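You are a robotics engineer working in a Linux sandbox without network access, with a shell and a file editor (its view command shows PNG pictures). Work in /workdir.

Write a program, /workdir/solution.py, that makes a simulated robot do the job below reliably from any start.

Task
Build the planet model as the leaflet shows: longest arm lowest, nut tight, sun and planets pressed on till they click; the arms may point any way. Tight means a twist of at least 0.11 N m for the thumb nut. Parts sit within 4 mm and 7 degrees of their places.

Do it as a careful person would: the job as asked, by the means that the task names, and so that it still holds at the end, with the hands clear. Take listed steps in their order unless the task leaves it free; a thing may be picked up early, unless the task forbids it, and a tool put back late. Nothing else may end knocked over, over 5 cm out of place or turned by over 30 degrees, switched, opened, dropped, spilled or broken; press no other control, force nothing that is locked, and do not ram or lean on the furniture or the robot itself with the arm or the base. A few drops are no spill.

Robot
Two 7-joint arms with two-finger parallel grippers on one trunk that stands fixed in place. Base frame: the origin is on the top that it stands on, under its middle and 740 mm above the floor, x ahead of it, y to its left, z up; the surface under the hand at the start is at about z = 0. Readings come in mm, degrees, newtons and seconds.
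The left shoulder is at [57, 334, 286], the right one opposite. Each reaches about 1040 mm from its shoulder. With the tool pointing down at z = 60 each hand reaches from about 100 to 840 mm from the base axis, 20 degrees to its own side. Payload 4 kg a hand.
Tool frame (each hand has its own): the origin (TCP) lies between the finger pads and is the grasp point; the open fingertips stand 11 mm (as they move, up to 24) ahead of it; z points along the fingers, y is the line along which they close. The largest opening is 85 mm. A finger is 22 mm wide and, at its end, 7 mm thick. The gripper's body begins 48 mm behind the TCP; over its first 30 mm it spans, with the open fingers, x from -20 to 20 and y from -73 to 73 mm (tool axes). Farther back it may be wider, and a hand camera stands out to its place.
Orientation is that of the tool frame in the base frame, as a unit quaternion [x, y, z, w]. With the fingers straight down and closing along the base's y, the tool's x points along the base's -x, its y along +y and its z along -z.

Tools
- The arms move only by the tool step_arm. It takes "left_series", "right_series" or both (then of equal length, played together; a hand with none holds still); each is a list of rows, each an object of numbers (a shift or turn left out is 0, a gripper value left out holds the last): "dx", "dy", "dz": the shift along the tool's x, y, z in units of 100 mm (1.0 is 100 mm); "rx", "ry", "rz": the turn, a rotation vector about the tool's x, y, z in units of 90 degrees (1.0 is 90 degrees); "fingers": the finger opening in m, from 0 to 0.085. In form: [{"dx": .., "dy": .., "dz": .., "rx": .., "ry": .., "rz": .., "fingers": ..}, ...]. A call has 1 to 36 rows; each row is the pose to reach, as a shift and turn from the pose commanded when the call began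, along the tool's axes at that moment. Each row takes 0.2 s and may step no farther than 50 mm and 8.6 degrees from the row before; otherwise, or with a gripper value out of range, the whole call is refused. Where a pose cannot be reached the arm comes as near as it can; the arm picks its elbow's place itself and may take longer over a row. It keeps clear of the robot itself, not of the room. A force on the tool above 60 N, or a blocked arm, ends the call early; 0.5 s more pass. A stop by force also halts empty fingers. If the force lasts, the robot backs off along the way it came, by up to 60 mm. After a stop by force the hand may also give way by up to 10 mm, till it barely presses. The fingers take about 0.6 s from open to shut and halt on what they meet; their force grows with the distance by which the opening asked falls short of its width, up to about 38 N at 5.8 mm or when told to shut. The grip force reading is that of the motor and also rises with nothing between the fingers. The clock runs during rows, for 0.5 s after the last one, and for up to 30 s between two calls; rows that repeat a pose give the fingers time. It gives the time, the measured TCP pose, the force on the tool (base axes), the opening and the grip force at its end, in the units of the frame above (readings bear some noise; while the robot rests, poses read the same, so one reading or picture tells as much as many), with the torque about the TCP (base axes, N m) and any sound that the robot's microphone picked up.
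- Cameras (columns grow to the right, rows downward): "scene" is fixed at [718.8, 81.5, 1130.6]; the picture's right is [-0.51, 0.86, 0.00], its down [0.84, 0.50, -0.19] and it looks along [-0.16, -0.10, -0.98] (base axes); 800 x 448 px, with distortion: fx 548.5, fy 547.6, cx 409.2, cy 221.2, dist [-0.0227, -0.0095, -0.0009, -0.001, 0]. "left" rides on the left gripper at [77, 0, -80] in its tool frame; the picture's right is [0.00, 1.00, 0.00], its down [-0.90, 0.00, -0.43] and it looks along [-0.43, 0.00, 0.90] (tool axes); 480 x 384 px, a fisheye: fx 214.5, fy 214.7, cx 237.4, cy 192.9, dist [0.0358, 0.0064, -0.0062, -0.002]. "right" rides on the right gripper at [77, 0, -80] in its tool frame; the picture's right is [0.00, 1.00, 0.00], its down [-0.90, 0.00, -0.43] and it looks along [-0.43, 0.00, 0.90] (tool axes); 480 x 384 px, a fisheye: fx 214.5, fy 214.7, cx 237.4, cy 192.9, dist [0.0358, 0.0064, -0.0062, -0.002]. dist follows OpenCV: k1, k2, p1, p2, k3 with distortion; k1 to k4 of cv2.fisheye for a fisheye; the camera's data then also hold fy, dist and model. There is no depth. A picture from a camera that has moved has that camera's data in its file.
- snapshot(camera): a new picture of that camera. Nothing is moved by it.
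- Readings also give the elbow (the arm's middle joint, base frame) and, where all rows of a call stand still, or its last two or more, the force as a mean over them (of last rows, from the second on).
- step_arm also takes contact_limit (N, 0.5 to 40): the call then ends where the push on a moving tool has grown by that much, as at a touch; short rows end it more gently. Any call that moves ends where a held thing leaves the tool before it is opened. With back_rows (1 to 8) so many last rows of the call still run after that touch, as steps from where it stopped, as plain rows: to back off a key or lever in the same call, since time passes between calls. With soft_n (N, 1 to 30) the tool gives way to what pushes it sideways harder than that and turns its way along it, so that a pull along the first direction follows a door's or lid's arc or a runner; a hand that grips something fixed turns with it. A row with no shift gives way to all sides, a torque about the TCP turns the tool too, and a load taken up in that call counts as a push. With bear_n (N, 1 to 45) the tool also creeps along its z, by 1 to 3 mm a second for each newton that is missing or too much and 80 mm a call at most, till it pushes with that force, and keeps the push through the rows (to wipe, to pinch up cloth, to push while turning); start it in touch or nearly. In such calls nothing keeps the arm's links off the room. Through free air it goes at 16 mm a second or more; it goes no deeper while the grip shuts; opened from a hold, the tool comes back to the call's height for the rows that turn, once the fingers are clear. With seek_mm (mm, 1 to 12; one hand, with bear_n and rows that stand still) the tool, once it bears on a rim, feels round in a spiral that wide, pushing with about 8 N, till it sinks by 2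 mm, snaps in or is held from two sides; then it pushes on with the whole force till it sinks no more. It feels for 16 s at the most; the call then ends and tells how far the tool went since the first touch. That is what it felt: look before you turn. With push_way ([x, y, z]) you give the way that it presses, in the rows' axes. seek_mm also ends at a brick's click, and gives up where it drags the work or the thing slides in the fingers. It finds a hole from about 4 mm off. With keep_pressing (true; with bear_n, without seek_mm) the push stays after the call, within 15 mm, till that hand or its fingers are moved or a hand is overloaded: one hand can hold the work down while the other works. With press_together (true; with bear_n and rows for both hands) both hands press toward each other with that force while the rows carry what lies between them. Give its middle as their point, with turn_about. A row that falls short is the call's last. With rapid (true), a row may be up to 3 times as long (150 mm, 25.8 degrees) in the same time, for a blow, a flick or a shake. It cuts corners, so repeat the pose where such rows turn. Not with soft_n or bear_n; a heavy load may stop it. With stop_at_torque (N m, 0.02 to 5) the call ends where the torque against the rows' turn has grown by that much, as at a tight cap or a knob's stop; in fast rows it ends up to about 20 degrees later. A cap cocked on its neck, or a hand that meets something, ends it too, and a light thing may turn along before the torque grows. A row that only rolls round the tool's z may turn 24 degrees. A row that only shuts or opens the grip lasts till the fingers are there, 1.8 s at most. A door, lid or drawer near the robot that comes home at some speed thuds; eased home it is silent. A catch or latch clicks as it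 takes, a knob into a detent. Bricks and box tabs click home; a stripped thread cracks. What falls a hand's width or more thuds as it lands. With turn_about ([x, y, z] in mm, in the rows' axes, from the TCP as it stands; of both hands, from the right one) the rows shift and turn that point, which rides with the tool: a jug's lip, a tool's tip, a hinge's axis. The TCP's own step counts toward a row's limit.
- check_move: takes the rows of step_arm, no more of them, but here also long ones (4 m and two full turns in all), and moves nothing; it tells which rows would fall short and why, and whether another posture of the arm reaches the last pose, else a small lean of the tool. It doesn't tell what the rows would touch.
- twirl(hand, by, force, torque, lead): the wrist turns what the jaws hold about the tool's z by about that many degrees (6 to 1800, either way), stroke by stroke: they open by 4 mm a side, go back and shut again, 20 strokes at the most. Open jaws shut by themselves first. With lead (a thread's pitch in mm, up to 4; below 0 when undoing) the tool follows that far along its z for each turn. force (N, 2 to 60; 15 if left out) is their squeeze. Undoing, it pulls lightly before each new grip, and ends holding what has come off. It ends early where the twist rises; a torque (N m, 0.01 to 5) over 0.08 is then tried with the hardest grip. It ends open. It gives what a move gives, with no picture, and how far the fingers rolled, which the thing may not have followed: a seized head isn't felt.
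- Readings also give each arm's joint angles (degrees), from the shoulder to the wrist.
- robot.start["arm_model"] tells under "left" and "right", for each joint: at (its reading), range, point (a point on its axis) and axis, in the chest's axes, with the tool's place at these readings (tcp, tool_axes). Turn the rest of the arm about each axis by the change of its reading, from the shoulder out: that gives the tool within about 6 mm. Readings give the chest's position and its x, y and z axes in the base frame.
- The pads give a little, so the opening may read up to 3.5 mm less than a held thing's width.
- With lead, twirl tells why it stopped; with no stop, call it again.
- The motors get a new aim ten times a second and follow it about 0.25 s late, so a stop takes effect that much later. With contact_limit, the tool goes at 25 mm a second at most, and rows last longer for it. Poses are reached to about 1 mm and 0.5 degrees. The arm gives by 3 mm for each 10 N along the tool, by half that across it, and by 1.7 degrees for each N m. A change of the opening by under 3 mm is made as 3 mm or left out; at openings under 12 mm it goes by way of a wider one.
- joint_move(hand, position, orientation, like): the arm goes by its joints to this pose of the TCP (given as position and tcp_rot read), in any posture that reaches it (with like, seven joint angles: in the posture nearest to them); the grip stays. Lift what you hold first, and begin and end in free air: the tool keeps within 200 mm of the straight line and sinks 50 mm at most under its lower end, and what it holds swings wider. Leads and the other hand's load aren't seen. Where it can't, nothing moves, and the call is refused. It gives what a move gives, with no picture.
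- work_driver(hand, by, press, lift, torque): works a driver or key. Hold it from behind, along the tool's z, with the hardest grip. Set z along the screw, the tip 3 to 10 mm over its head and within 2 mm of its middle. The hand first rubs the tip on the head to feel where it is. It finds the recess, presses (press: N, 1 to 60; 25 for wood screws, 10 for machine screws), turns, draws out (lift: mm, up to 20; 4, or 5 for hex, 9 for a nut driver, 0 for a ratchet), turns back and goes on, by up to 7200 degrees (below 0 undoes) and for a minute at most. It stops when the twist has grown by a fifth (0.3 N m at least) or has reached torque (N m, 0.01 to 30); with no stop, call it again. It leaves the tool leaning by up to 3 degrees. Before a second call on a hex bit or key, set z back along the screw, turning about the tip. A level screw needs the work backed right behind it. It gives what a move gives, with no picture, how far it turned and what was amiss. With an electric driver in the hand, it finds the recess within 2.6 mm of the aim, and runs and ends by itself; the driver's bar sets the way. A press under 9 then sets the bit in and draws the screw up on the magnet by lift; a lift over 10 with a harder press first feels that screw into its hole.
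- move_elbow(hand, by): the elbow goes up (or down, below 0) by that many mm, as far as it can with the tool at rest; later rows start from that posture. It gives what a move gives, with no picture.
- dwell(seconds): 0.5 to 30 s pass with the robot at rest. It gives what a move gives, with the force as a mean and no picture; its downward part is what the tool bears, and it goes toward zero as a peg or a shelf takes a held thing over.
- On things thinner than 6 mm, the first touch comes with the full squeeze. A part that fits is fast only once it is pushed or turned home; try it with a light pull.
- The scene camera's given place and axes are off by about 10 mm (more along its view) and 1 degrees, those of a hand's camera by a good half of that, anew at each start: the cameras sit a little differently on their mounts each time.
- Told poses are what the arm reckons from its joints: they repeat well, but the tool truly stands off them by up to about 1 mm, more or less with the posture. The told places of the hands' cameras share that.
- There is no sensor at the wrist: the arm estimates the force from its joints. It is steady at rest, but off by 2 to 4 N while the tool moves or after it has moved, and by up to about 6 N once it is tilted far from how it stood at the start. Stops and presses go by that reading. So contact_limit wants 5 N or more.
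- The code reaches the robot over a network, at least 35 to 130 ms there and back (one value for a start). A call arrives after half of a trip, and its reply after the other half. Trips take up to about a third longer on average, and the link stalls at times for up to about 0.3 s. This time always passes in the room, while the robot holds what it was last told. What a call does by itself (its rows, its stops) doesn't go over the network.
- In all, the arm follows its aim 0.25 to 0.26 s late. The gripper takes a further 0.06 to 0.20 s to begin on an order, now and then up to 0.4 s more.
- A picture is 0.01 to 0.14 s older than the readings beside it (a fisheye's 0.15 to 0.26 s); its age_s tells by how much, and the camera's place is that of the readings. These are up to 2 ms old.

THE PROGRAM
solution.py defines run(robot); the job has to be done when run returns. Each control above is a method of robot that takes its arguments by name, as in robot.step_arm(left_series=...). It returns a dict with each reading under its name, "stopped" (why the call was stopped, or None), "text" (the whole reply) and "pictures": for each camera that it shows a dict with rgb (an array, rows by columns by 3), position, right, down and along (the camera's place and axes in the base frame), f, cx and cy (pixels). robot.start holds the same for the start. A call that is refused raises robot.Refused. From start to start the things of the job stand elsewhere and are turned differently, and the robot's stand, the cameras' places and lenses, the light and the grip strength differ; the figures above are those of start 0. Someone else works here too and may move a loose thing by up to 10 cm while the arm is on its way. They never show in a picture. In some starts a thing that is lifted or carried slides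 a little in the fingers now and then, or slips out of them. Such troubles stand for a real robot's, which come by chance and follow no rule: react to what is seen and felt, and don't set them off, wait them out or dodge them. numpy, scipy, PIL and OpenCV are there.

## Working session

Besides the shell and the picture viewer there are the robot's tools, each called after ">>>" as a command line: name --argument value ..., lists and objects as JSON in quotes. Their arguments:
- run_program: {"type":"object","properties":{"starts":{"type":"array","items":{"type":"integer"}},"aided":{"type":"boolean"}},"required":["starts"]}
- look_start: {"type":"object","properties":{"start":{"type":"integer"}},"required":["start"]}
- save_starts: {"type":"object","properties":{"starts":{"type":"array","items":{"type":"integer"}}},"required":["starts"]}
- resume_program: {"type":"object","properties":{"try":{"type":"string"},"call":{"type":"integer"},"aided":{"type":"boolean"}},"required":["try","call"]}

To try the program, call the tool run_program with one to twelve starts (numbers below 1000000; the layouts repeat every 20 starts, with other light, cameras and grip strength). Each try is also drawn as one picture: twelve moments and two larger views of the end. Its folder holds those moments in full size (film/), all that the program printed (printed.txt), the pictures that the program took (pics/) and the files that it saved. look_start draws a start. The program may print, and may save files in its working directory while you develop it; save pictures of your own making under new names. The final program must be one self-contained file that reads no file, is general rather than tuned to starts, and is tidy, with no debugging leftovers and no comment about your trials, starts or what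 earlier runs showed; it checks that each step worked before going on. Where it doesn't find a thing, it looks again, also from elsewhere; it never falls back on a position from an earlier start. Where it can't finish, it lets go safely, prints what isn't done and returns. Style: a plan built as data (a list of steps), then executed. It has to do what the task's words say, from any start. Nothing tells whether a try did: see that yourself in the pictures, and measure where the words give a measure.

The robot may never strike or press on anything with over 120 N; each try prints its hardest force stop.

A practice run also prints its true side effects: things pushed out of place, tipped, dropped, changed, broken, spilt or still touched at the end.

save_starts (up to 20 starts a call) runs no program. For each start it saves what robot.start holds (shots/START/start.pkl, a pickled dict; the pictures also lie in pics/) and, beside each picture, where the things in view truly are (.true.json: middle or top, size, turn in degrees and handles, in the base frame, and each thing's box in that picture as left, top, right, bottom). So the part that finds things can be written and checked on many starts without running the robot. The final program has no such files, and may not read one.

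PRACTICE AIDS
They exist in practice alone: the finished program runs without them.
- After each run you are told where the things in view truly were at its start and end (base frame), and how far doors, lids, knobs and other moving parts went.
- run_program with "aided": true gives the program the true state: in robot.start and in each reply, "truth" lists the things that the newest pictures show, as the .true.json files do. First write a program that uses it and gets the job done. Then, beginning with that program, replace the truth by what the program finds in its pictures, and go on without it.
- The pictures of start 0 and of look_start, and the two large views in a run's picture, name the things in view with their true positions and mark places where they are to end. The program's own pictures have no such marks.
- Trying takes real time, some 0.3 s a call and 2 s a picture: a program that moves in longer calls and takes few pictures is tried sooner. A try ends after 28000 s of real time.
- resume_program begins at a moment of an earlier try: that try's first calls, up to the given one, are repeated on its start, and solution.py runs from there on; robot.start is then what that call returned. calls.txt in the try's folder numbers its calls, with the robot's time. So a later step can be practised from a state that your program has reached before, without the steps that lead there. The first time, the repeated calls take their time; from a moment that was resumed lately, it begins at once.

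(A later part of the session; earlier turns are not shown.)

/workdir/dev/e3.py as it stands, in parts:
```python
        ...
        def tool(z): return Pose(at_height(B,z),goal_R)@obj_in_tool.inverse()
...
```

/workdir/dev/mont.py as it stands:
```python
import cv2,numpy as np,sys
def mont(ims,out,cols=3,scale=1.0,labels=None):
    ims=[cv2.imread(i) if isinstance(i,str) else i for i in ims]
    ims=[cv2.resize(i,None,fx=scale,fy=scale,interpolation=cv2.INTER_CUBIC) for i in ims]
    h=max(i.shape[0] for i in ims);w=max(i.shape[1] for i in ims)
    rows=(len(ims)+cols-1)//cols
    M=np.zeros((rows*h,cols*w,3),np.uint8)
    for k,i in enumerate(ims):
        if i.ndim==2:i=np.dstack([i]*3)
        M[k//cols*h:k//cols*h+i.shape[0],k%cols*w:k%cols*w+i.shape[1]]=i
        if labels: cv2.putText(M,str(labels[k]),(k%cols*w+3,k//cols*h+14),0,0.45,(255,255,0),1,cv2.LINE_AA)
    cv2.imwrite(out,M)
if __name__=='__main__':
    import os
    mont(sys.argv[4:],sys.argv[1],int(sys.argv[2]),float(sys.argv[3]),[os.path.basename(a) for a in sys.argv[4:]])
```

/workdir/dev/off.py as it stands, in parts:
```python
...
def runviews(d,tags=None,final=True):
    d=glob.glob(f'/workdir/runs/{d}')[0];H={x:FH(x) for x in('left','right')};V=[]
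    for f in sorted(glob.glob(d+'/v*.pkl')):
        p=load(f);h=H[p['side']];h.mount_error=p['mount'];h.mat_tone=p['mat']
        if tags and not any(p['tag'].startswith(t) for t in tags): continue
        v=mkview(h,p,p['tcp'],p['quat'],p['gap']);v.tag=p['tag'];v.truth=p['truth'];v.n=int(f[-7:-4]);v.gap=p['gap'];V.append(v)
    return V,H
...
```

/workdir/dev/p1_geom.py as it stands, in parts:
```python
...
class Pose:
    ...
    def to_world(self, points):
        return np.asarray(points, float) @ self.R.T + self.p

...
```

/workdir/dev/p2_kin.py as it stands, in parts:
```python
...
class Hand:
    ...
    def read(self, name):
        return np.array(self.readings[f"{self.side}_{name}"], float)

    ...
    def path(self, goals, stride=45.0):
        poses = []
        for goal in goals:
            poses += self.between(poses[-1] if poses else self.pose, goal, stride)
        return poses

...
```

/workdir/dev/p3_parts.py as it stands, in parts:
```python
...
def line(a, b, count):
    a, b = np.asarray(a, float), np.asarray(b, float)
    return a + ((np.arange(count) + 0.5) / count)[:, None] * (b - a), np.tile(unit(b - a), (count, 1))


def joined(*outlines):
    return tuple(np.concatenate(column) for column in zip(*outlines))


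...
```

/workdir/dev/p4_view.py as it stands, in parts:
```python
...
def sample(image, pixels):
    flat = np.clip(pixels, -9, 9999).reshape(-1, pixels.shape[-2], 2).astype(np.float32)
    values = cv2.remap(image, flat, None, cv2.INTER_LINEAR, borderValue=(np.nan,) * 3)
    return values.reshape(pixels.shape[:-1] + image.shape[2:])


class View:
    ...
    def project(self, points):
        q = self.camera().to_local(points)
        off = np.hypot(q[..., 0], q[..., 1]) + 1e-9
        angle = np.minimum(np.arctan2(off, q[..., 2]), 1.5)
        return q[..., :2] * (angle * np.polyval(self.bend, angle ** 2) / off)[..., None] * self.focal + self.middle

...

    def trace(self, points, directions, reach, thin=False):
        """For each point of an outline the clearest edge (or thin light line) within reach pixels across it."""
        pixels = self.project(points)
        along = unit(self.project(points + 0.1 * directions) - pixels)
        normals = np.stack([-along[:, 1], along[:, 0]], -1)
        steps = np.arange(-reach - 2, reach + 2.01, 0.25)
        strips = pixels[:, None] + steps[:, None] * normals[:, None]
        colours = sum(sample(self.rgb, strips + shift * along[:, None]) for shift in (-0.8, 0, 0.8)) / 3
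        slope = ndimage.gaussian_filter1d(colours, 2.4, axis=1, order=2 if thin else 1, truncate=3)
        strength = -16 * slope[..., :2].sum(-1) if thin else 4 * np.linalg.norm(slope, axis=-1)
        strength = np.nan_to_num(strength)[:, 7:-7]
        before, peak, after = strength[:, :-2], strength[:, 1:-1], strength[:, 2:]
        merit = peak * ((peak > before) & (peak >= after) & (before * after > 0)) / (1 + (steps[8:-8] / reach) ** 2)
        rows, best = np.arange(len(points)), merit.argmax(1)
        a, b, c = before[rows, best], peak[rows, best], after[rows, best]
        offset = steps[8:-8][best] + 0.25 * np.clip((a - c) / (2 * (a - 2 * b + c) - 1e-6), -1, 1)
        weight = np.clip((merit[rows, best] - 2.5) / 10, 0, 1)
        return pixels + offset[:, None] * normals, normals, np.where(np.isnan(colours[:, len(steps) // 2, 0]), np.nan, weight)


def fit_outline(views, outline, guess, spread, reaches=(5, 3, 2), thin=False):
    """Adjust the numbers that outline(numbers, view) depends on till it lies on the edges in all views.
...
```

>>> run_program --starts '[12,13,14,15,16,17,18,19]' --aided true

```text
start 12: the program ran to its end; ended at 80 s after 50 calls; force stops 0; side effects: none; picture: runs/022_start12/film.png
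truly, at the start (base frame, mm): planet model base middle [480.0, 80.0, 74.0], turned 90.0 degrees; planet arm middle [379.0, -185.0, 52.0], turned 90.0 degrees; planet arm middle [437.0, -151.0, 47.0], turned -90.0 degrees; planet arm middle [495.0, -212.0, 43.0], turned 90.0 degrees; planet arm middle [621.0, -221.0, 48.0], turned -157.0 degrees; planet arm middle [614.0, -380.0, 26.0], turned -24.0 degrees; planet arm middle [379.0, 242.0, 29.0], turned 90.0 degrees; planet arm middle [290.0, 301.0, 17.0], turned -4.0 degrees; planet arm middle [647.0, -64.0, 22.0], turned 170.0 degrees; brass collar middle [525.0, 282.0, 14.0], turned -88.0 degrees; model neptune ball middle [449.0, 360.0, 18.0], turned 150.0 degrees; model uranus ball middle [639.0, 262.0, 18.0], turned -32.0 degrees; model saturn ball middle [239.0, 400.0, 12.0], turned 1.0 degrees; model jupiter ball middle [605.0, 318.0, 23.0], turned 147.0 degrees; model mars ball middle [372.0, 455.0, 15.0], turned 90.0 degrees; model earth ball middle [430.0, 210.0, 17.0], turned -163.0 degrees
truly, at the end (base frame, mm): planet model base middle [480.0, 80.0, 74.0], turned 90.0 degrees; planet arm middle [379.0, -185.0, 52.0], turned 90.0 degrees; planet arm middle [437.0, -151.0, 47.0], turned -90.0 degrees; planet arm middle [495.0, -212.0, 43.0], turned 90.0 degrees; planet arm middle [621.0, -221.0, 48.0], turned -157.0 degrees; planet arm middle [614.0, -380.0, 26.0], turned -24.0 degrees; planet arm middle [379.0, 242.0, 29.0], turned 90.0 degrees; planet arm middle [290.0, 301.0, 17.0], turned -4.0 degrees; planet arm middle [647.0, -64.0, 22.0], turned 170.0 degrees; brass collar middle [525.0, 282.0, 14.0], turned -88.0 degrees; model neptune ball middle [449.0, 360.0, 18.0], turned 150.0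 degrees; model uranus ball middle [639.0, 262.0, 18.0], turned -32.0 degrees; model saturn ball middle [239.0, 400.0, 12.0], turned 1.0 degrees; model jupiter ball middle [605.0, 318.0, 23.0], turned 147.0 degrees; model mars ball middle [372.0, 455.0, 15.0], turned 90.0 degrees; model earth ball middle [430.0, 210.0, 17.0], turned -163.0 degrees
left [-0.46  9.47 -1.95  0.29  0.22  0.79] [480.47  78.79   0.  ] [ 4.57 -0.06  0.01]
right [ 1.78 -2.79  1.72 -0.33  0.04 -0.04] [480.25  80.01   0.  ] [ 4.59 -0.08  0.04]
26 98

start 13: the program ran to its end; ended at 81 s after 50 calls; force stops 0; side effects: none; picture: runs/022_start13/film.png
truly, at the start (base frame, mm): planet model base middle [480.0, -20.0, 74.0], turned 90.0 degrees; planet arm middle [379.0, -285.0, 52.0], turned 90.0 degrees; planet arm middle [437.0, -251.0, 47.0], turned -90.0 degrees; planet arm middle [495.0, -312.0, 43.0], turned 90.0 degrees; planet arm middle [553.0, -219.0, 38.0], turned -90.0 degrees; planet arm middle [479.0, -487.0, 26.0], turned -146.0 degrees; planet arm middle [329.0, 71.0, 27.0], turned 91.0 degrees; planet arm middle [434.0, 289.0, 25.0], turned -71.0 degrees; planet arm middle [641.0, -193.0, 20.0], turned 59.0 degrees; brass collar middle [641.0, 23.0, 14.0], turned 165.0 degrees; model neptune ball middle [349.0, 349.0, 18.0], turned 161.0 degrees; model uranus ball middle [510.0, 205.0, 18.0], turned -159.0 degrees; model saturn ball middle [390.0, 182.0, 20.0], turned -75.0 degrees; model jupiter ball middle [539.0, 369.0, 23.0], turned -50.0 degrees; model mars ball middle [426.0, 109.0, 15.0], turned -99.0 degrees; model earth ball middle [299.0, 220.0, 9.0], turned -159.0 degrees
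truly, at the end (base frame, mm): planet model base middle [480.0, -20.0, 74.0], turned 90.0 degrees; planet arm middle [379.0, -285.0, 52.0], turned 90.0 degrees; planet arm middle [437.0, -251.0, 47.0], turned -90.0 degrees; planet arm middle [495.0, -312.0, 43.0], turned 90.0 degrees; planet arm middle [553.0, -219.0, 38.0], turned -90.0 degrees; planet arm middle [479.0, -487.0, 26.0], turned -146.0 degrees; planet arm middle [329.0, 71.0, 27.0], turned 91.0 degrees; planet arm middle [434.0, 289.0, 25.0], turned -71.0 degrees; planet arm middle [641.0, -193.0, 20.0], turned 59.0 degrees; brass collar middle [641.0, 23.0, 14.0], turned 165.0 degrees; model neptune ball middle [349.0, 349.0, 18.0], turned 161.0 degrees; model uranus ball middle [510.0, 205.0, 18.0], turned -159.0 degrees; model saturn ball middle [390.0, 182.0, 20.0], turned -75.0 degrees; model jupiter ball middle [539.0, 369.0, 23.0], turned -50.0 degrees; model mars ball middle [426.0, 109.0, 15.0], turned -99.0 degrees; model earth ball middle [299.0, 220.0, 9.0], turned -159.0 degrees
left [-3.77 -0.82 -7.02 -0.15  0.53 -0.03] [479.14 -19.96   0.  ] [ 4.64 -0.05 -0.01]
right [ 4.    3.32  2.79 -0.08  0.19  0.08] [479.57 -20.69   0.  ] [ 4.59 -0.06  0.02]
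26 101

start 14: the program crashed; ended at 72 s after 48 calls; force stops 0; side effects: none; picture: runs/022_start14/film.png
truly, at the start (base frame, mm): planet model base middle [467.0, 0.0, 74.0], turned 45.0 degrees; planet arm middle [208.0, -116.0, 52.0], turned 45.0 degrees; planet arm middle [273.0, -133.0, 47.0], turned -135.0 degrees; planet arm middle [270.0, -217.0, 43.0], turned 45.0 degrees; planet arm middle [378.0, -192.0, 38.0], turned -135.0 degrees; planet arm middle [235.0, -369.0, 34.0], turned -140.0 degrees; planet arm middle [494.0, 208.0, 29.0], turned 30.0 degrees; planet arm middle [606.0, 282.0, 25.0], turned 45.0 degrees; planet arm middle [423.0, -283.0, 21.0], turned 139.0 degrees; brass collar middle [654.0, -32.0, 14.0], turned 57.0 degrees; model neptune ball middle [520.0, 365.0, 10.0], turned -159.0 degrees; model uranus ball middle [610.0, 52.0, 18.0], turned -123.0 degrees; model saturn ball middle [606.0, 169.0, 20.0], turned 45.0 degrees; model jupiter ball middle [566.0, 90.0, 23.0], turned -31.0 degrees; model mars ball middle [684.0, 291.0, 15.0], turned 14.0 degrees; model earth ball middle [391.0, 154.0, 9.0], turned -144.0 degrees
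truly, at the end (base frame, mm): planet model base middle [467.0, 0.0, 74.0], turned 45.0 degrees; planet arm middle [208.0, -116.0, 52.0], turned 45.0 degrees; planet arm middle [273.0, -133.0, 47.0], turned -135.0 degrees; planet arm middle [270.0, -217.0, 43.0], turned 45.0 degrees; planet arm middle [378.0, -192.0, 38.0], turned -135.0 degrees; planet arm middle [235.0, -369.0, 34.0], turned -140.0 degrees; planet arm middle [494.0, 208.0, 29.0], turned 30.0 degrees; planet arm middle [606.0, 282.0, 25.0], turned 45.0 degrees; planet arm middle [423.0, -283.0, 21.0], turned 139.0 degrees; brass collar middle [654.0, -32.0, 14.0], turned 57.0 degrees; model neptune ball middle [520.0, 365.0, 10.0], turned -159.0 degrees; model uranus ball middle [610.0, 52.0, 18.0], turned -123.0 degrees; model saturn ball middle [606.0, 169.0, 20.0], turned 45.0 degrees; model jupiter ball middle [566.0, 90.0, 23.0], turned -31.0 degrees; model mars ball middle [684.0, 291.0, 15.0], turned 14.0 degrees; model earth ball middle [391.0, 154.0, 9.0], turned -144.0 degrees
left [ 1.21 -3.63  1.15 -0.56 -0.46  0.13] [466.37  -1.42   0.  ] [ 4.58 -0.08  0.02]
right [  6.8   -5.82 -11.09  -1.    -0.31  -0.32] [467.95  -0.5    0.  ] [ 4.58 -0.08  0.03]
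Traceback (most recent call last):
  File "solution.py", line 772, in run
    DEV['tag']='survey';views+=shop.survey(hand)
                               ~~~~~~~~~~~^^^^^^
  File "solution.py", line 744, in survey
    views = [self.look_at(point, 290) for point in points[::1 if hand.side == "left" else -1]]
             ~~~~~~~~~~~~^^^^^^^^^^^^
  File "solution.py", line 705, in look_at
    self.travel(hand, pose, 85)
    ~~~~~~~~~~~^^^^^^^^^^^^^^^^
  File "solution.py", line 678, in travel
    raise Trouble(f"the {hand.side} hand has no free way to {goal.p.round()}")
<run_path>.Trouble: the right hand has no free way to [ 194. -398.  206.]

start 15: the program ran to its end; ended at 79 s after 50 calls; force stops 0; side effects: none; picture: runs/022_start15/film.png
truly, at the start (base frame, mm): planet model base middle [480.0, 80.0, 74.0], turned 90.0 degrees; planet arm middle [379.0, -185.0, 52.0], turned 90.0 degrees; planet arm middle [437.0, -151.0, 47.0], turned -90.0 degrees; planet arm middle [495.0, -213.0, 43.0], turned 90.0 degrees; planet arm middle [553.0, -119.0, 38.0], turned -90.0 degrees; planet arm middle [617.0, -287.0, 34.0], turned 55.0 degrees; planet arm middle [349.0, 148.0, 29.0], turned 82.0 degrees; planet arm middle [424.0, 451.0, 25.0], turned -2.0 degrees; planet arm middle [639.0, -27.0, 20.0], turned 14.0 degrees; brass collar middle [623.0, 446.0, 14.0], turned -120.0 degrees; model neptune ball middle [379.0, 252.0, 18.0], turned -12.0 degrees; model uranus ball middle [675.0, 114.0, 9.0], turned -164.0 degrees; model saturn ball middle [202.0, 344.0, 12.0], turned 11.0 degrees; model jupiter ball middle [569.0, 381.0, 23.0], turned 75.0 degrees; model mars ball middle [290.0, 342.0, 7.0], turned 98.0 degrees; model earth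 ball middle [455.0, 274.0, 17.0], turned 51.0 degrees
truly, at the end (base frame, mm): planet model base middle [480.0, 80.0, 74.0], turned 90.0 degrees; planet arm middle [379.0, -185.0, 52.0], turned 90.0 degrees; planet arm middle [437.0, -151.0, 47.0], turned -90.0 degrees; planet arm middle [495.0, -213.0, 43.0], turned 90.0 degrees; planet arm middle [553.0, -119.0, 38.0], turned -90.0 degrees; planet arm middle [617.0, -287.0, 34.0], turned 55.0 degrees; planet arm middle [349.0, 148.0, 29.0], turned 82.0 degrees; planet arm middle [424.0, 451.0, 25.0], turned -2.0 degrees; planet arm middle [639.0, -27.0, 20.0], turned 14.0 degrees; brass collar middle [623.0, 446.0, 14.0], turned -120.0 degrees; model neptune ball middle [379.0, 252.0, 18.0], turned -12.0 degrees; model uranus ball middle [675.0, 114.0, 9.0], turned -164.0 degrees; model saturn ball middle [202.0, 344.0, 12.0], turned 11.0 degrees; model jupiter ball middle [569.0, 381.0, 23.0], turned 75.0 degrees; model mars ball middle [290.0, 342.0, 7.0], turned 98.0 degrees; model earth ball middle [455.0, 274.0, 17.0], turned 51.0 degrees
left [-9.01 -2.56  2.19 -0.32 -0.71 -0.15] [481.7   79.14   0.  ] [ 4.6  -0.05  0.01]
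right [-4.91  2.49  3.5  -0.56  0.03 -0.04] [480.28  80.62   0.  ] [ 4.6  -0.04  0.02]
26 98

start 16: the program crashed; ended at 73 s after 48 calls; force stops 0; side effects: none; picture: runs/022_start16/film.png
truly, at the start (base frame, mm): planet model base middle [467.0, 0.0, 74.0], turned 45.0 degrees; planet arm middle [208.0, -116.0, 52.0], turned 45.0 degrees; planet arm middle [273.0, -133.0, 47.0], turned -135.0 degrees; planet arm middle [270.0, -217.0, 43.0], turned 45.0 degrees; planet arm middle [378.0, -192.0, 38.0], turned -135.0 degrees; planet arm middle [209.0, -372.0, 26.0], turned 127.0 degrees; planet arm middle [500.0, 193.0, 29.0], turned -155.0 degrees; planet arm middle [621.0, 360.0, 25.0], turned 129.0 degrees; planet arm middle [495.0, -191.0, 20.0], turned -78.0 degrees; brass collar middle [535.0, -98.0, 14.0], turned 47.0 degrees; model neptune ball middle [701.0, 293.0, 18.0], turned -22.0 degrees; model uranus ball middle [650.0, -42.0, 18.0], turned -54.0 degrees; model saturn ball middle [624.0, 177.0, 20.0], turned 173.0 degrees; model jupiter ball middle [825.0, 264.0, 14.0], turned -125.0 degrees; model mars ball middle [674.0, 240.0, 15.0], turned -86.0 degrees; model earth ball middle [468.0, 367.0, 9.0], turned -122.0 degrees
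truly, at the end (base frame, mm): planet model base middle [467.0, 0.0, 74.0], turned 45.0 degrees; planet arm middle [208.0, -116.0, 52.0], turned 45.0 degrees; planet arm middle [273.0, -133.0, 47.0], turned -135.0 degrees; planet arm middle [270.0, -217.0, 43.0], turned 45.0 degrees; planet arm middle [378.0, -192.0, 38.0], turned -135.0 degrees; planet arm middle [209.0, -372.0, 26.0], turned 127.0 degrees; planet arm middle [500.0, 193.0, 29.0], turned -155.0 degrees; planet arm middle [621.0, 360.0, 25.0], turned 129.0 degrees; planet arm middle [495.0, -191.0, 20.0], turned -78.0 degrees; brass collar middle [535.0, -98.0, 14.0], turned 47.0 degrees; model neptune ball middle [701.0, 293.0, 18.0], turned -22.0 degrees; model uranus ball middle [650.0, -42.0, 18.0], turned -54.0 degrees; model saturn ball middle [624.0, 177.0, 20.0], turned 173.0 degrees; model jupiter ball middle [825.0, 264.0, 14.0], turned -125.0 degrees; model mars ball middle [674.0, 240.0, 15.0], turned -86.0 degrees; model earth ball middle [468.0, 367.0, 9.0], turned -122.0 degrees
left [ 4.32  2.7   5.68  0.11  0.25 -0.07] [4.6518e+02 2.4000e-01 0.0000e+00] [ 4.54 -0.08  0.03]
right [ 9.   -7.82 -4.38 -1.03 -0.64  0.03] [466.47   0.6    0.  ] [ 4.46 -0.06  0.02]
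Traceback (most recent call last):
  File "solution.py", line 772, in run
    DEV['tag']='survey';views+=shop.survey(hand)
                               ~~~~~~~~~~~^^^^^^
  File "solution.py", line 744, in survey
    views = [self.look_at(point, 290) for point in points[::1 if hand.side == "left" else -1]]
             ~~~~~~~~~~~~^^^^^^^^^^^^
  File "solution.py", line 705, in look_at
    self.travel(hand, pose, 85)
    ~~~~~~~~~~~^^^^^^^^^^^^^^^^
  File "solution.py", line 678, in travel
    raise Trouble(f"the {hand.side} hand has no free way to {goal.p.round()}")
<run_path>.Trouble: the right hand has no free way to [ 195. -403.  206.]

start 17: the program ran to its end; ended at 77 s after 50 calls; force stops 0; side effects: none; picture: runs/022_start17/film.png
truly, at the start (base frame, mm): planet model base middle [480.0, -20.0, 74.0], turned 90.0 degrees; planet arm middle [379.0, -285.0, 52.0], turned 90.0 degrees; planet arm middle [437.0, -251.0, 47.0], turned -90.0 degrees; planet arm middle [494.0, -464.0, 43.0], turned -64.0 degrees; planet arm middle [553.0, -219.0, 38.0], turned -90.0 degrees; planet arm middle [611.0, -341.0, 34.0], turned 90.0 degrees; planet arm middle [379.0, 142.0, 29.0], turned 90.0 degrees; planet arm middle [379.0, 278.0, 25.0], turned 90.0 degrees; planet arm middle [622.0, -217.0, 20.0], turned -90.0 degrees; brass collar middle [477.0, 293.0, 14.0], turned 113.0 degrees; model neptune ball middle [375.0, 349.0, 18.0], turned -165.0 degrees; model uranus ball middle [497.0, 243.0, 18.0], turned 78.0 degrees; model saturn ball middle [344.0, 46.0, 20.0], turned -138.0 degrees; model jupiter ball middle [590.0, 323.0, 23.0], turned 69.0 degrees; model mars ball middle [281.0, 270.0, 7.0], turned -21.0 degrees; model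 earth ball middle [351.0, -118.0, 17.0], turned 43.0 degrees
truly, at the end (base frame, mm): planet model base middle [480.0, -20.0, 74.0], turned 90.0 degrees; planet arm middle [379.0, -285.0, 52.0], turned 90.0 degrees; planet arm middle [437.0, -251.0, 47.0], turned -90.0 degrees; planet arm middle [494.0, -464.0, 43.0], turned -64.0 degrees; planet arm middle [553.0, -219.0, 38.0], turned -90.0 degrees; planet arm middle [611.0, -341.0, 34.0], turned 90.0 degrees; planet arm middle [379.0, 142.0, 29.0], turned 90.0 degrees; planet arm middle [379.0, 278.0, 25.0], turned 90.0 degrees; planet arm middle [622.0, -217.0, 20.0], turned -90.0 degrees; brass collar middle [477.0, 293.0, 14.0], turned 113.0 degrees; model neptune ball middle [375.0, 349.0, 18.0], turned -165.0 degrees; model uranus ball middle [497.0, 243.0, 18.0], turned 78.0 degrees; model saturn ball middle [344.0, 46.0, 20.0], turned -138.0 degrees; model jupiter ball middle [590.0, 323.0, 23.0], turned 69.0 degrees; model mars ball middle [281.0, 270.0, 7.0], turned -21.0 degrees; model earth ball middle [351.0, -118.0, 17.0], turned 43.0 degrees
left [-7.3  -2.63  1.5  -0.39  0.63 -0.13] [480.79 -19.47   0.  ] [ 4.51 -0.08  0.03]
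right [ 1.74 -3.86 -2.78 -0.58 -0.61 -0.21] [480.23 -19.21   0.  ] [ 4.5  -0.07  0.04]
26 96

start 18: the program ran to its end; ended at 75 s after 50 calls; force stops 0; side effects: none; picture: runs/022_start18/film.png
truly, at the start (base frame, mm): planet model base middle [480.0, -20.0, 74.0], turned 90.0 degrees; planet arm middle [317.0, -374.0, 46.0], turned -89.0 degrees; planet arm middle [437.0, -251.0, 47.0], turned -90.0 degrees; planet arm middle [530.0, -524.0, 35.0], turned -106.0 degrees; planet arm middle [553.0, -219.0, 38.0], turned -90.0 degrees; planet arm middle [611.0, -342.0, 34.0], turned 90.0 degrees; planet arm middle [410.0, 157.0, 29.0], turned 38.0 degrees; planet arm middle [389.0, 284.0, 25.0], turned -176.0 degrees; planet arm middle [662.0, -141.0, 18.0], turned 22.0 degrees; brass collar middle [665.0, 199.0, 10.0], turned -86.0 degrees; model neptune ball middle [368.0, 342.0, 18.0], turned -28.0 degrees; model uranus ball middle [574.0, 333.0, 18.0], turned -35.0 degrees; model saturn ball middle [208.0, 287.0, 12.0], turned 138.0 degrees; model jupiter ball middle [605.0, -64.0, 23.0], turned -53.0 degrees; model mars ball middle [295.0, 208.0, 7.0], turned -176.0 degrees; model earth ball middle [420.0, 373.0, 17.0], turned -50.0 degrees
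truly, at the end (base frame, mm): planet model base middle [480.0, -20.0, 74.0], turned 90.0 degrees; planet arm middle [317.0, -374.0, 46.0], turned -89.0 degrees; planet arm middle [437.0, -251.0, 47.0], turned -90.0 degrees; planet arm middle [530.0, -524.0, 35.0], turned -106.0 degrees; planet arm middle [553.0, -219.0, 38.0], turned -90.0 degrees; planet arm middle [611.0, -342.0, 34.0], turned 90.0 degrees; planet arm middle [410.0, 157.0, 29.0], turned 38.0 degrees; planet arm middle [389.0, 284.0, 25.0], turned -176.0 degrees; planet arm middle [662.0, -141.0, 18.0], turned 22.0 degrees; brass collar middle [665.0, 199.0, 10.0], turned -86.0 degrees; model neptune ball middle [368.0, 342.0, 18.0], turned -28.0 degrees; model uranus ball middle [574.0, 333.0, 18.0], turned -35.0 degrees; model saturn ball middle [208.0, 287.0, 12.0], turned 138.0 degrees; model jupiter ball middle [605.0, -64.0, 23.0], turned -53.0 degrees; model mars ball middle [295.0, 208.0, 7.0], turned -176.0 degrees; model earth ball middle [420.0, 373.0, 17.0], turned -50.0 degrees
left [  1.47   2.41 -14.34   0.04  -0.72   0.91] [479.71 -20.21   0.  ] [ 4.18 -0.1   0.02]
right [-1.88 -2.72  6.61 -1.14  0.1   0.35] [480.79 -19.89   0.  ] [ 4.64 -0.07  0.01]
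26 99

start 19: the program ran to its end; ended at 74 s after 50 calls; force stops 0; side effects: none; picture: runs/022_start19/film.png
truly, at the start (base frame, mm): planet model base middle [430.0, -70.0, 74.0], turned 90.0 degrees; planet arm middle [329.0, -335.0, 52.0], turned 90.0 degrees; planet arm middle [387.0, -301.0, 47.0], turned -90.0 degrees; planet arm middle [455.0, -542.0, 38.0], turned -64.0 degrees; planet arm middle [503.0, -269.0, 38.0], turned -90.0 degrees; planet arm middle [561.0, -391.0, 34.0], turned 90.0 degrees; planet arm middle [329.0, 92.0, 29.0], turned 90.0 degrees; planet arm middle [323.0, 246.0, 25.0], turned -173.0 degrees; planet arm middle [580.0, 16.0, 20.0], turned 83.0 degrees; brass collar middle [605.0, 140.0, 11.0], turned -157.0 degrees; model neptune ball middle [245.0, 216.0, 10.0], turned -122.0 degrees; model uranus ball middle [460.0, 359.0, 10.0], turned 124.0 degrees; model saturn ball middle [409.0, 148.0, 20.0], turned 90.0 degrees; model jupiter ball middle [546.0, -49.0, 23.0], turned 95.0 degrees; model mars ball middle [358.0, 168.0, 15.0], turned 176.0 degrees; model earth ball middle [403.0, 42.0, 17.0], turned 50.0 degrees
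truly, at the end (base frame, mm): planet model base middle [430.0, -70.0, 74.0], turned 90.0 degrees; planet arm middle [329.0, -335.0, 52.0], turned 90.0 degrees; planet arm middle [387.0, -301.0, 47.0], turned -90.0 degrees; planet arm middle [455.0, -542.0, 38.0], turned -64.0 degrees; planet arm middle [503.0, -269.0, 38.0], turned -90.0 degrees; planet arm middle [561.0, -391.0, 34.0], turned 90.0 degrees; planet arm middle [329.0, 92.0, 29.0], turned 90.0 degrees; planet arm middle [323.0, 246.0, 25.0], turned -173.0 degrees; planet arm middle [580.0, 16.0, 20.0], turned 83.0 degrees; brass collar middle [605.0, 140.0, 11.0], turned -157.0 degrees; model neptune ball middle [245.0, 216.0, 10.0], turned -122.0 degrees; model uranus ball middle [460.0, 359.0, 10.0], turned 124.0 degrees; model saturn ball middle [409.0, 148.0, 20.0], turned 90.0 degrees; model jupiter ball middle [546.0, -49.0, 23.0], turned 95.0 degrees; model mars ball middle [358.0, 168.0, 15.0], turned 176.0 degrees; model earth ball middle [403.0, 42.0, 17.0], turned 50.0 degrees
left [ 0.72 -1.59 -6.03 -0.53 -0.05 -0.02] [430.44 -69.57   0.  ] [ 4.51 -0.07  0.01]
right [-0.3  -2.99 10.12  0.    0.12  1.11] [431.24 -69.85   0.  ] [ 4.52 -0.08  0.02]
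26 97
```

```bash
cd /workdir/dev && cat >> off.py <<'E'
def rundir(s): return os.path.basename(sorted(glob.glob(f'/workdir/runs/02[012]_start{s}'))[0])
def truths(V):
    T={}
    for v in V:
        for t in v.truth or []:
            n=t['name']
            if 'arm' in n: n='arm%d'%round(t['size'][0]) if 'size' in t else n
            T[n]=t
    return T
E
cat > t1.py <<'E'
exec(open('off.py').read())
V,H=runviews(rundir(0));print(V[10].truth[:2]);
for k,t in truths(V).items(): print(k,{a:b for a,b in t.items() if a not in('name','box')})
ims=[]
for s in range(4):
    V,H=runviews(rundir(s))
    for side in('left','right'):
        v=[v for v in V if v.hand.side==side and v.tag=='cal'][2]
        y,z=np.meshgrid(np.arange(30,75,0.15),np.arange(20,-45,-0.15))
        for sg in (1,):
            P=v.tool.to_world(np.stack([np.full_like(y,11),sg*y,z],-1))
            im=np.nan_to_num(sample(v.whole,v.project(P)));ims.append(np.clip(im[...,::-1]*2.2,0,255).astype(np.uint8));print(v.gap)
mont(ims,'/tmp/a.png',4)
E
python3 t1.py
```

```text
[{'name': 'planet model base', 'centre': [480.0, -20.0, 74.0], 'size': [170.0, 170.0, 132.0], 'yaw': 90.0, 'tilt': 0, 'foot_top_z': [8.0, 140.0]}, {'name': 'planet arm', 'centre': [379.0, -285.0, 52.0], 'size': [236.0, 50.0, 88.0], 'yaw': 90.0, 'tilt': 0, 'foot_top_z': [8.0, 96.0]}]
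planet model base {'centre': [480.0, -20.0, 74.0], 'size': [170.0, 170.0, 132.0], 'yaw': 90.0, 'tilt': 0, 'foot_top_z': [8.0, 140.0]}
arm236 {'centre': [379.0, -285.0, 52.0], 'size': [236.0, 50.0, 88.0], 'yaw': 90.0, 'tilt': 0, 'foot_top_z': [8.0, 96.0]}
arm212 {'centre': [437.0, -251.0, 47.0], 'size': [212.0, 50.0, 79.0], 'yaw': -90.0, 'tilt': 0, 'foot_top_z': [8.0, 87.0]}
arm181 {'centre': [458.0, -476.0, 43.0], 'size': [181.0, 50.0, 70.0], 'yaw': -88.0, 'tilt': 0, 'foot_top_z': [8.0, 78.0]}
arm147 {'centre': [553.0, -219.0, 38.0], 'size': [147.0, 50.0, 61.0], 'yaw': -90.0, 'tilt': 0, 'foot_top_z': [8.0, 69.0]}
arm123 {'centre': [611.0, -341.0, 34.0], 'size': [123.0, 50.0, 52.0], 'yaw': 90.0, 'tilt': 0, 'foot_top_z': [8.0, 60.0]}
arm104 {'centre': [367.0, 196.0, 29.0], 'size': [104.0, 50.0, 42.0], 'yaw': 126.0, 'tilt': 0, 'foot_top_z': [8.0, 50.0]}
arm85 {'centre': [355.0, 361.0, 25.0], 'size': [85.0, 50.0, 33.0], 'yaw': -177.0, 'tilt': 0, 'foot_top_z': [8.0, 41.0]}
arm67 {'centre': [660.0, -85.0, 18.0], 'size': [67.0, 50.0, 24.0], 'yaw': 75.0, 'tilt': 16, 'foot_top_z': [-3.0, 38.0]}
brass collar {'centre': [521.0, 395.0, 10.0], 'size': [22.0, 22.0, 12.0], 'yaw': -6.0, 'tilt': 90, 'foot_top_z': [-4.0, 25.0]}
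model neptune ball {'centre': [408.0, 306.0, 18.0], 'size': [21.0, 21.0, 20.0], 'yaw': 17.0, 'tilt': 0, 'foot_top_z': [8.0, 28.0]}
model uranus ball {'centre': [580.0, 107.0, 18.0], 'size': [21.0, 21.0, 20.0], 'yaw': -58.0, 'tilt': 0, 'foot_top_z': [8.0, 28.0]}
model saturn ball {'centre': [466.0, 228.0, 20.0], 'size': [40.0, 40.0, 24.0], 'yaw': 94.0, 'tilt': 0, 'foot_top_z': [8.0, 32.0]}
model jupiter ball {'centre': [640.0, 140.0, 23.0], 'size': [31.0, 31.0, 30.0], 'yaw': -119.0, 'tilt': 0, 'foot_top_z': [8.0, 38.0]}
model mars ball {'centre': [309.0, -83.0, 7.0], 'size': [16.0, 16.0, 15.0], 'yaw': 132.0, 'tilt': 0, 'foot_top_z': [0.0, 15.0]}
model earth ball {'centre': [367.0, -100.0, 17.0], 'size': [19.0, 19.0, 18.0], 'yaw': 157.0, 'tilt': 0, 'foot_top_z': [8.0, 26.0]}
85.2
85.2
85.2
85.2
85.2
85.2
85.1
85.1
```

View /tmp/a.png

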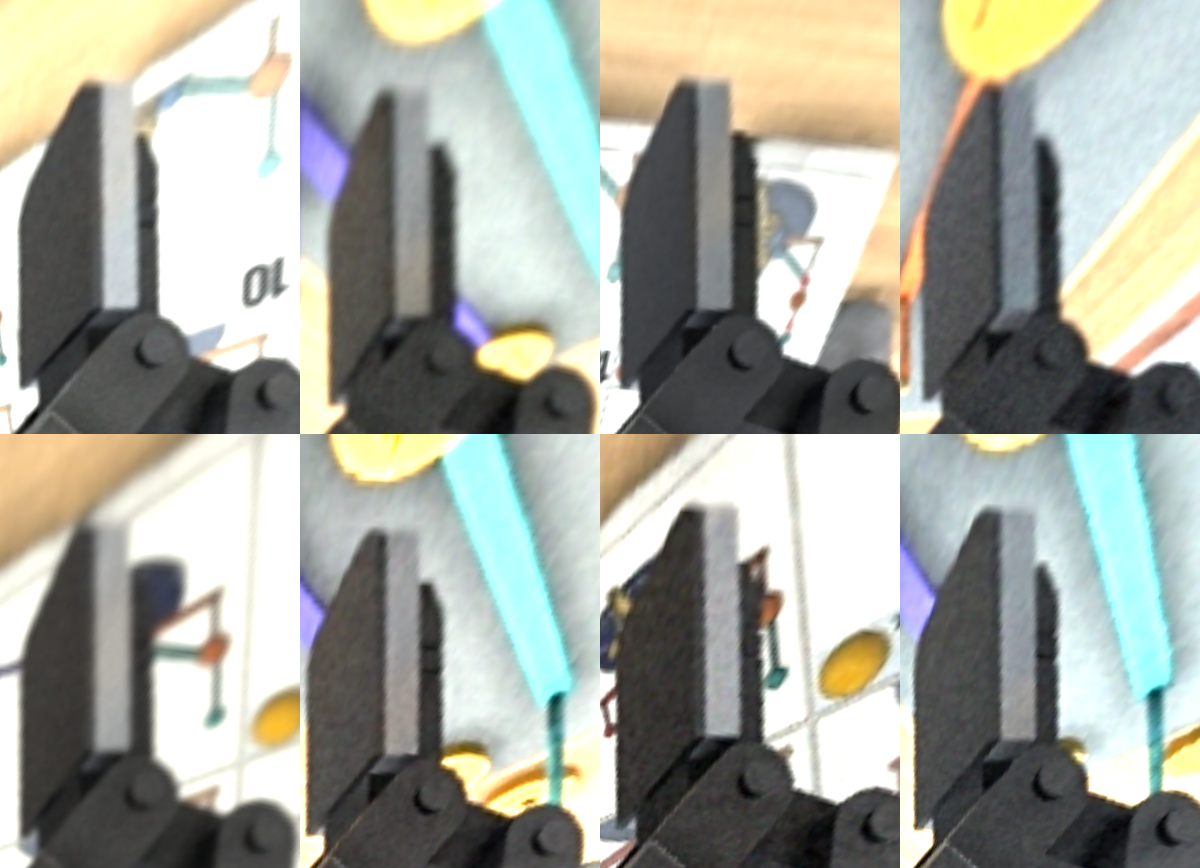

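```bash
cd /workdir/dev && python3 - <<'E'
s=open('p4_view.py').read()
s=s.replace('''    def trace(self, points, directions, reach, thin=False):
        """For each point of an outline the clearest edge (or thin light line) within reach pixels across it."""''','''    def trace(self, points, directions, reach, thin=False):
        """For each point of an outline the clearest edge (or thin light line) within reach pixels across it."""''')
open('p4_view.py','w').write(s)
E
cat > t2.py <<'E'
exec(open('off.py').read())
import copy
def pad(d):
    yi,yo,zb,zt=d
    return joined(*[o for s in(1,-1) for o in (line([11,s*yi,zb+3],[11,s*yi,zt-4],12),line([11,s*yo,zb+2],[11,s*yo,zb+22],8),line([11,s*(yi+1),zb],[11,s*(yo-1),zb],4))])
def whole(v):
    w=copy.copy(v);w.rgb=v.whole*2;return w
R=[];ims=[]
for s in range(20):
    V,H=runviews(rundir(s))
    for side in('left','right'):
        vs=[whole(v) for v in V if v.hand.side==side and v.tag=='cal']
        def o(p,v):
            P,D=pad([45+p[0]+p[1]*0,50+p[0]+p[3],-27+p[2],8]);P[:,1]+=p[1];return v.tool.to_world(P),D@v.tool.R.T
        p,q=fit_outline(vs,o,[0,0,0,0],[3,3,3,1],(4,3,2))
        R.append(np.r_[p,q,H[side].mount_error]);print(s,side,R[-1].round(2))
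R=np.array(R);print(np.median(R,0).round(2),R.mean(0).round(2),R.std(0).round(2))
E
time python3 t2.py
```

```text
0 left [-0.84  1.24  0.67  0.22  0.79  1.24  1.68  7.75  0.14 -1.   -0.76]
0 right [  0.15  -1.01  -0.56   0.24   0.69   3.15  -3.68 -11.79   0.54   0.22
  -0.05]
1 left [-0.62  0.21  0.79  0.16  0.71  0.57 -4.75  0.27  0.2  -0.25  0.42]
1 right [-0.31  0.44  0.68  0.39  0.98  2.7   1.5   1.48 -0.87 -0.1   0.08]
2 left [-1.56  0.71 -1.01  0.27  0.77  0.55 -0.94 -7.26 -0.2  -0.42  0.02]
2 right [ 0.35 -0.24 -1.5   0.77  0.56 -2.78 -0.73 -0.13  0.31  0.64  0.07]
3 left [ 0.32  0.35  1.63  0.22  0.82 -2.25 -0.91 -1.86 -0.62 -0.06  0.72]
3 right [ 0.37 -0.36  1.66  0.24  0.85  1.82  3.94  7.16 -0.38 -0.16  0.02]
4 left [ 0.2  -1.09 -0.65 -0.01  0.68  4.17 -2.41 -5.7  -0.26  0.1  -0.42]
4 right [  0.14   1.2    0.98   0.27   0.88   0.82  -0.77 -11.23  -1.35  -0.6
  -0.02]
5 left [ 1.    0.45  0.11  0.46  0.75  5.63 -3.45 -5.04 -0.92  0.31  0.03]
5 right [ 0.42  0.88  1.61  0.37  0.91  2.64 -2.35 -3.04 -0.83  0.16  0.42]
6 left [-0.11  0.97  0.99  0.43  0.82  4.83 -5.96  9.09 -0.69 -0.51 -0.05]
6 right [ 0.84 -0.26  0.24  0.37  0.88 -2.19 -4.52  0.39 -1.14 -0.25 -0.72]
7 left [-0.63  0.98 -0.01  0.12  0.74 -0.68 -1.02 -1.06 -0.22 -0.13 -0.24]
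7 right [-1.24  0.57  0.29  0.21  0.91  7.24 -1.03  0.31 -0.57  0.16 -0.05]
8 left [ 0.49 -1.15  1.    0.43  0.81 -0.98 -2.57 -0.65 -0.77  0.67  0.41]
8 right [-0.12  0.84  1.17  0.24  0.77 -0.46 -0.21 -4.3  -0.88 -0.22 -0.04]
9 left [ 0.27  0.14  1.13  0.41  0.82  4.98 -0.5  12.32 -1.09 -0.25 -0.45]
9 right [-0.62 -1.17  0.24  0.27  0.82 -4.95 -3.56  9.24 -0.43 -0.36 -0.08]
10 left [  0.99   1.25  -0.43  -0.32   0.73   0.77  -4.46 -12.53  -0.05   0.36
   0.24]
10 right [ 0.18  0.32 -0.27  0.23  0.93  3.82 -1.39 17.06  0.09  0.36  0.21]
11 left [-0.6   0.8   1.29  0.23  0.93 -1.16 -3.19 14.17  0.3   0.04 -0.52]
11 right [-0.9  -0.16  0.25  0.24  1.    1.38 -0.44 -8.08 -0.77  0.14  0.33]
12 left [-1.95 -0.59 -1.12  3.05  0.92 -0.46  9.47 -1.95  0.29  0.22  0.79]
12 right [-0.02 -0.04  1.07  0.21  0.82  1.78 -2.79  1.72 -0.33  0.04 -0.04]
13 left [-1.    0.86 -0.42  0.12  0.9  -3.77 -0.82 -7.02 -0.15  0.53 -0.03]
13 right [-0.13  0.76  0.66  0.19  0.87  4.    3.32  2.79 -0.08  0.19  0.08]
14 left [-0.34  0.6   1.22  0.28  0.81  1.21 -3.63  1.15 -0.56 -0.46  0.13]
14 right [  0.29   2.29  -0.31   0.32   0.81   6.8   -5.82 -11.09  -1.    -0.31
  -0.32]
15 left [-0.34 -0.22  1.2   0.19  0.79 -9.01 -2.56  2.19 -0.32 -0.71 -0.15]
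15 right [-0.01 -0.67  0.69  0.32  0.77 -4.91  2.49  3.5  -0.56  0.03 -0.04]
16 left [-0.2  -0.91 -0.78 -0.22  0.44  4.32  2.7   5.68  0.11  0.25 -0.07]
16 right [ 0.93 -0.76 -0.3   0.49  0.78  9.   -7.82 -4.38 -1.03 -0.64  0.03]
17 left [-0.75 -0.83  0.2   0.2   0.72 -7.3  -2.63  1.5  -0.39  0.63 -0.13]
17 right [ 0.42 -0.26  2.22  0.32  0.92  1.74 -3.86 -2.78 -0.58 -0.61 -0.21]
18 left [ -0.9    0.25   0.07   0.18   0.96   1.47   2.41 -14.34   0.04  -0.72
   0.91]
18 right [ 1.44 -0.15  0.09  0.52  0.88 -1.88 -2.72  6.61 -1.14  0.1   0.35]
19 left [-0.83  0.02  0.62  0.39  0.9   0.72 -1.59 -6.03 -0.53 -0.05 -0.02]
19 right [-0.86  0.47  0.91  0.19  0.99 -0.3  -2.99 10.12  0.    0.12  1.11]
[-0.11  0.23  0.46  0.24  0.82  1.02 -1.97  0.07 -0.41 -0.01 -0.02] [-0.15  0.17  0.41  0.33  0.82  0.86 -1.46 -0.14 -0.42 -0.06  0.05] [0.72 0.78 0.84 0.47 0.11 3.75 3.13 7.43 0.47 0.4  0.39]
real	0m3.607s
user	0m3.325s
sys	0m0.365s
```

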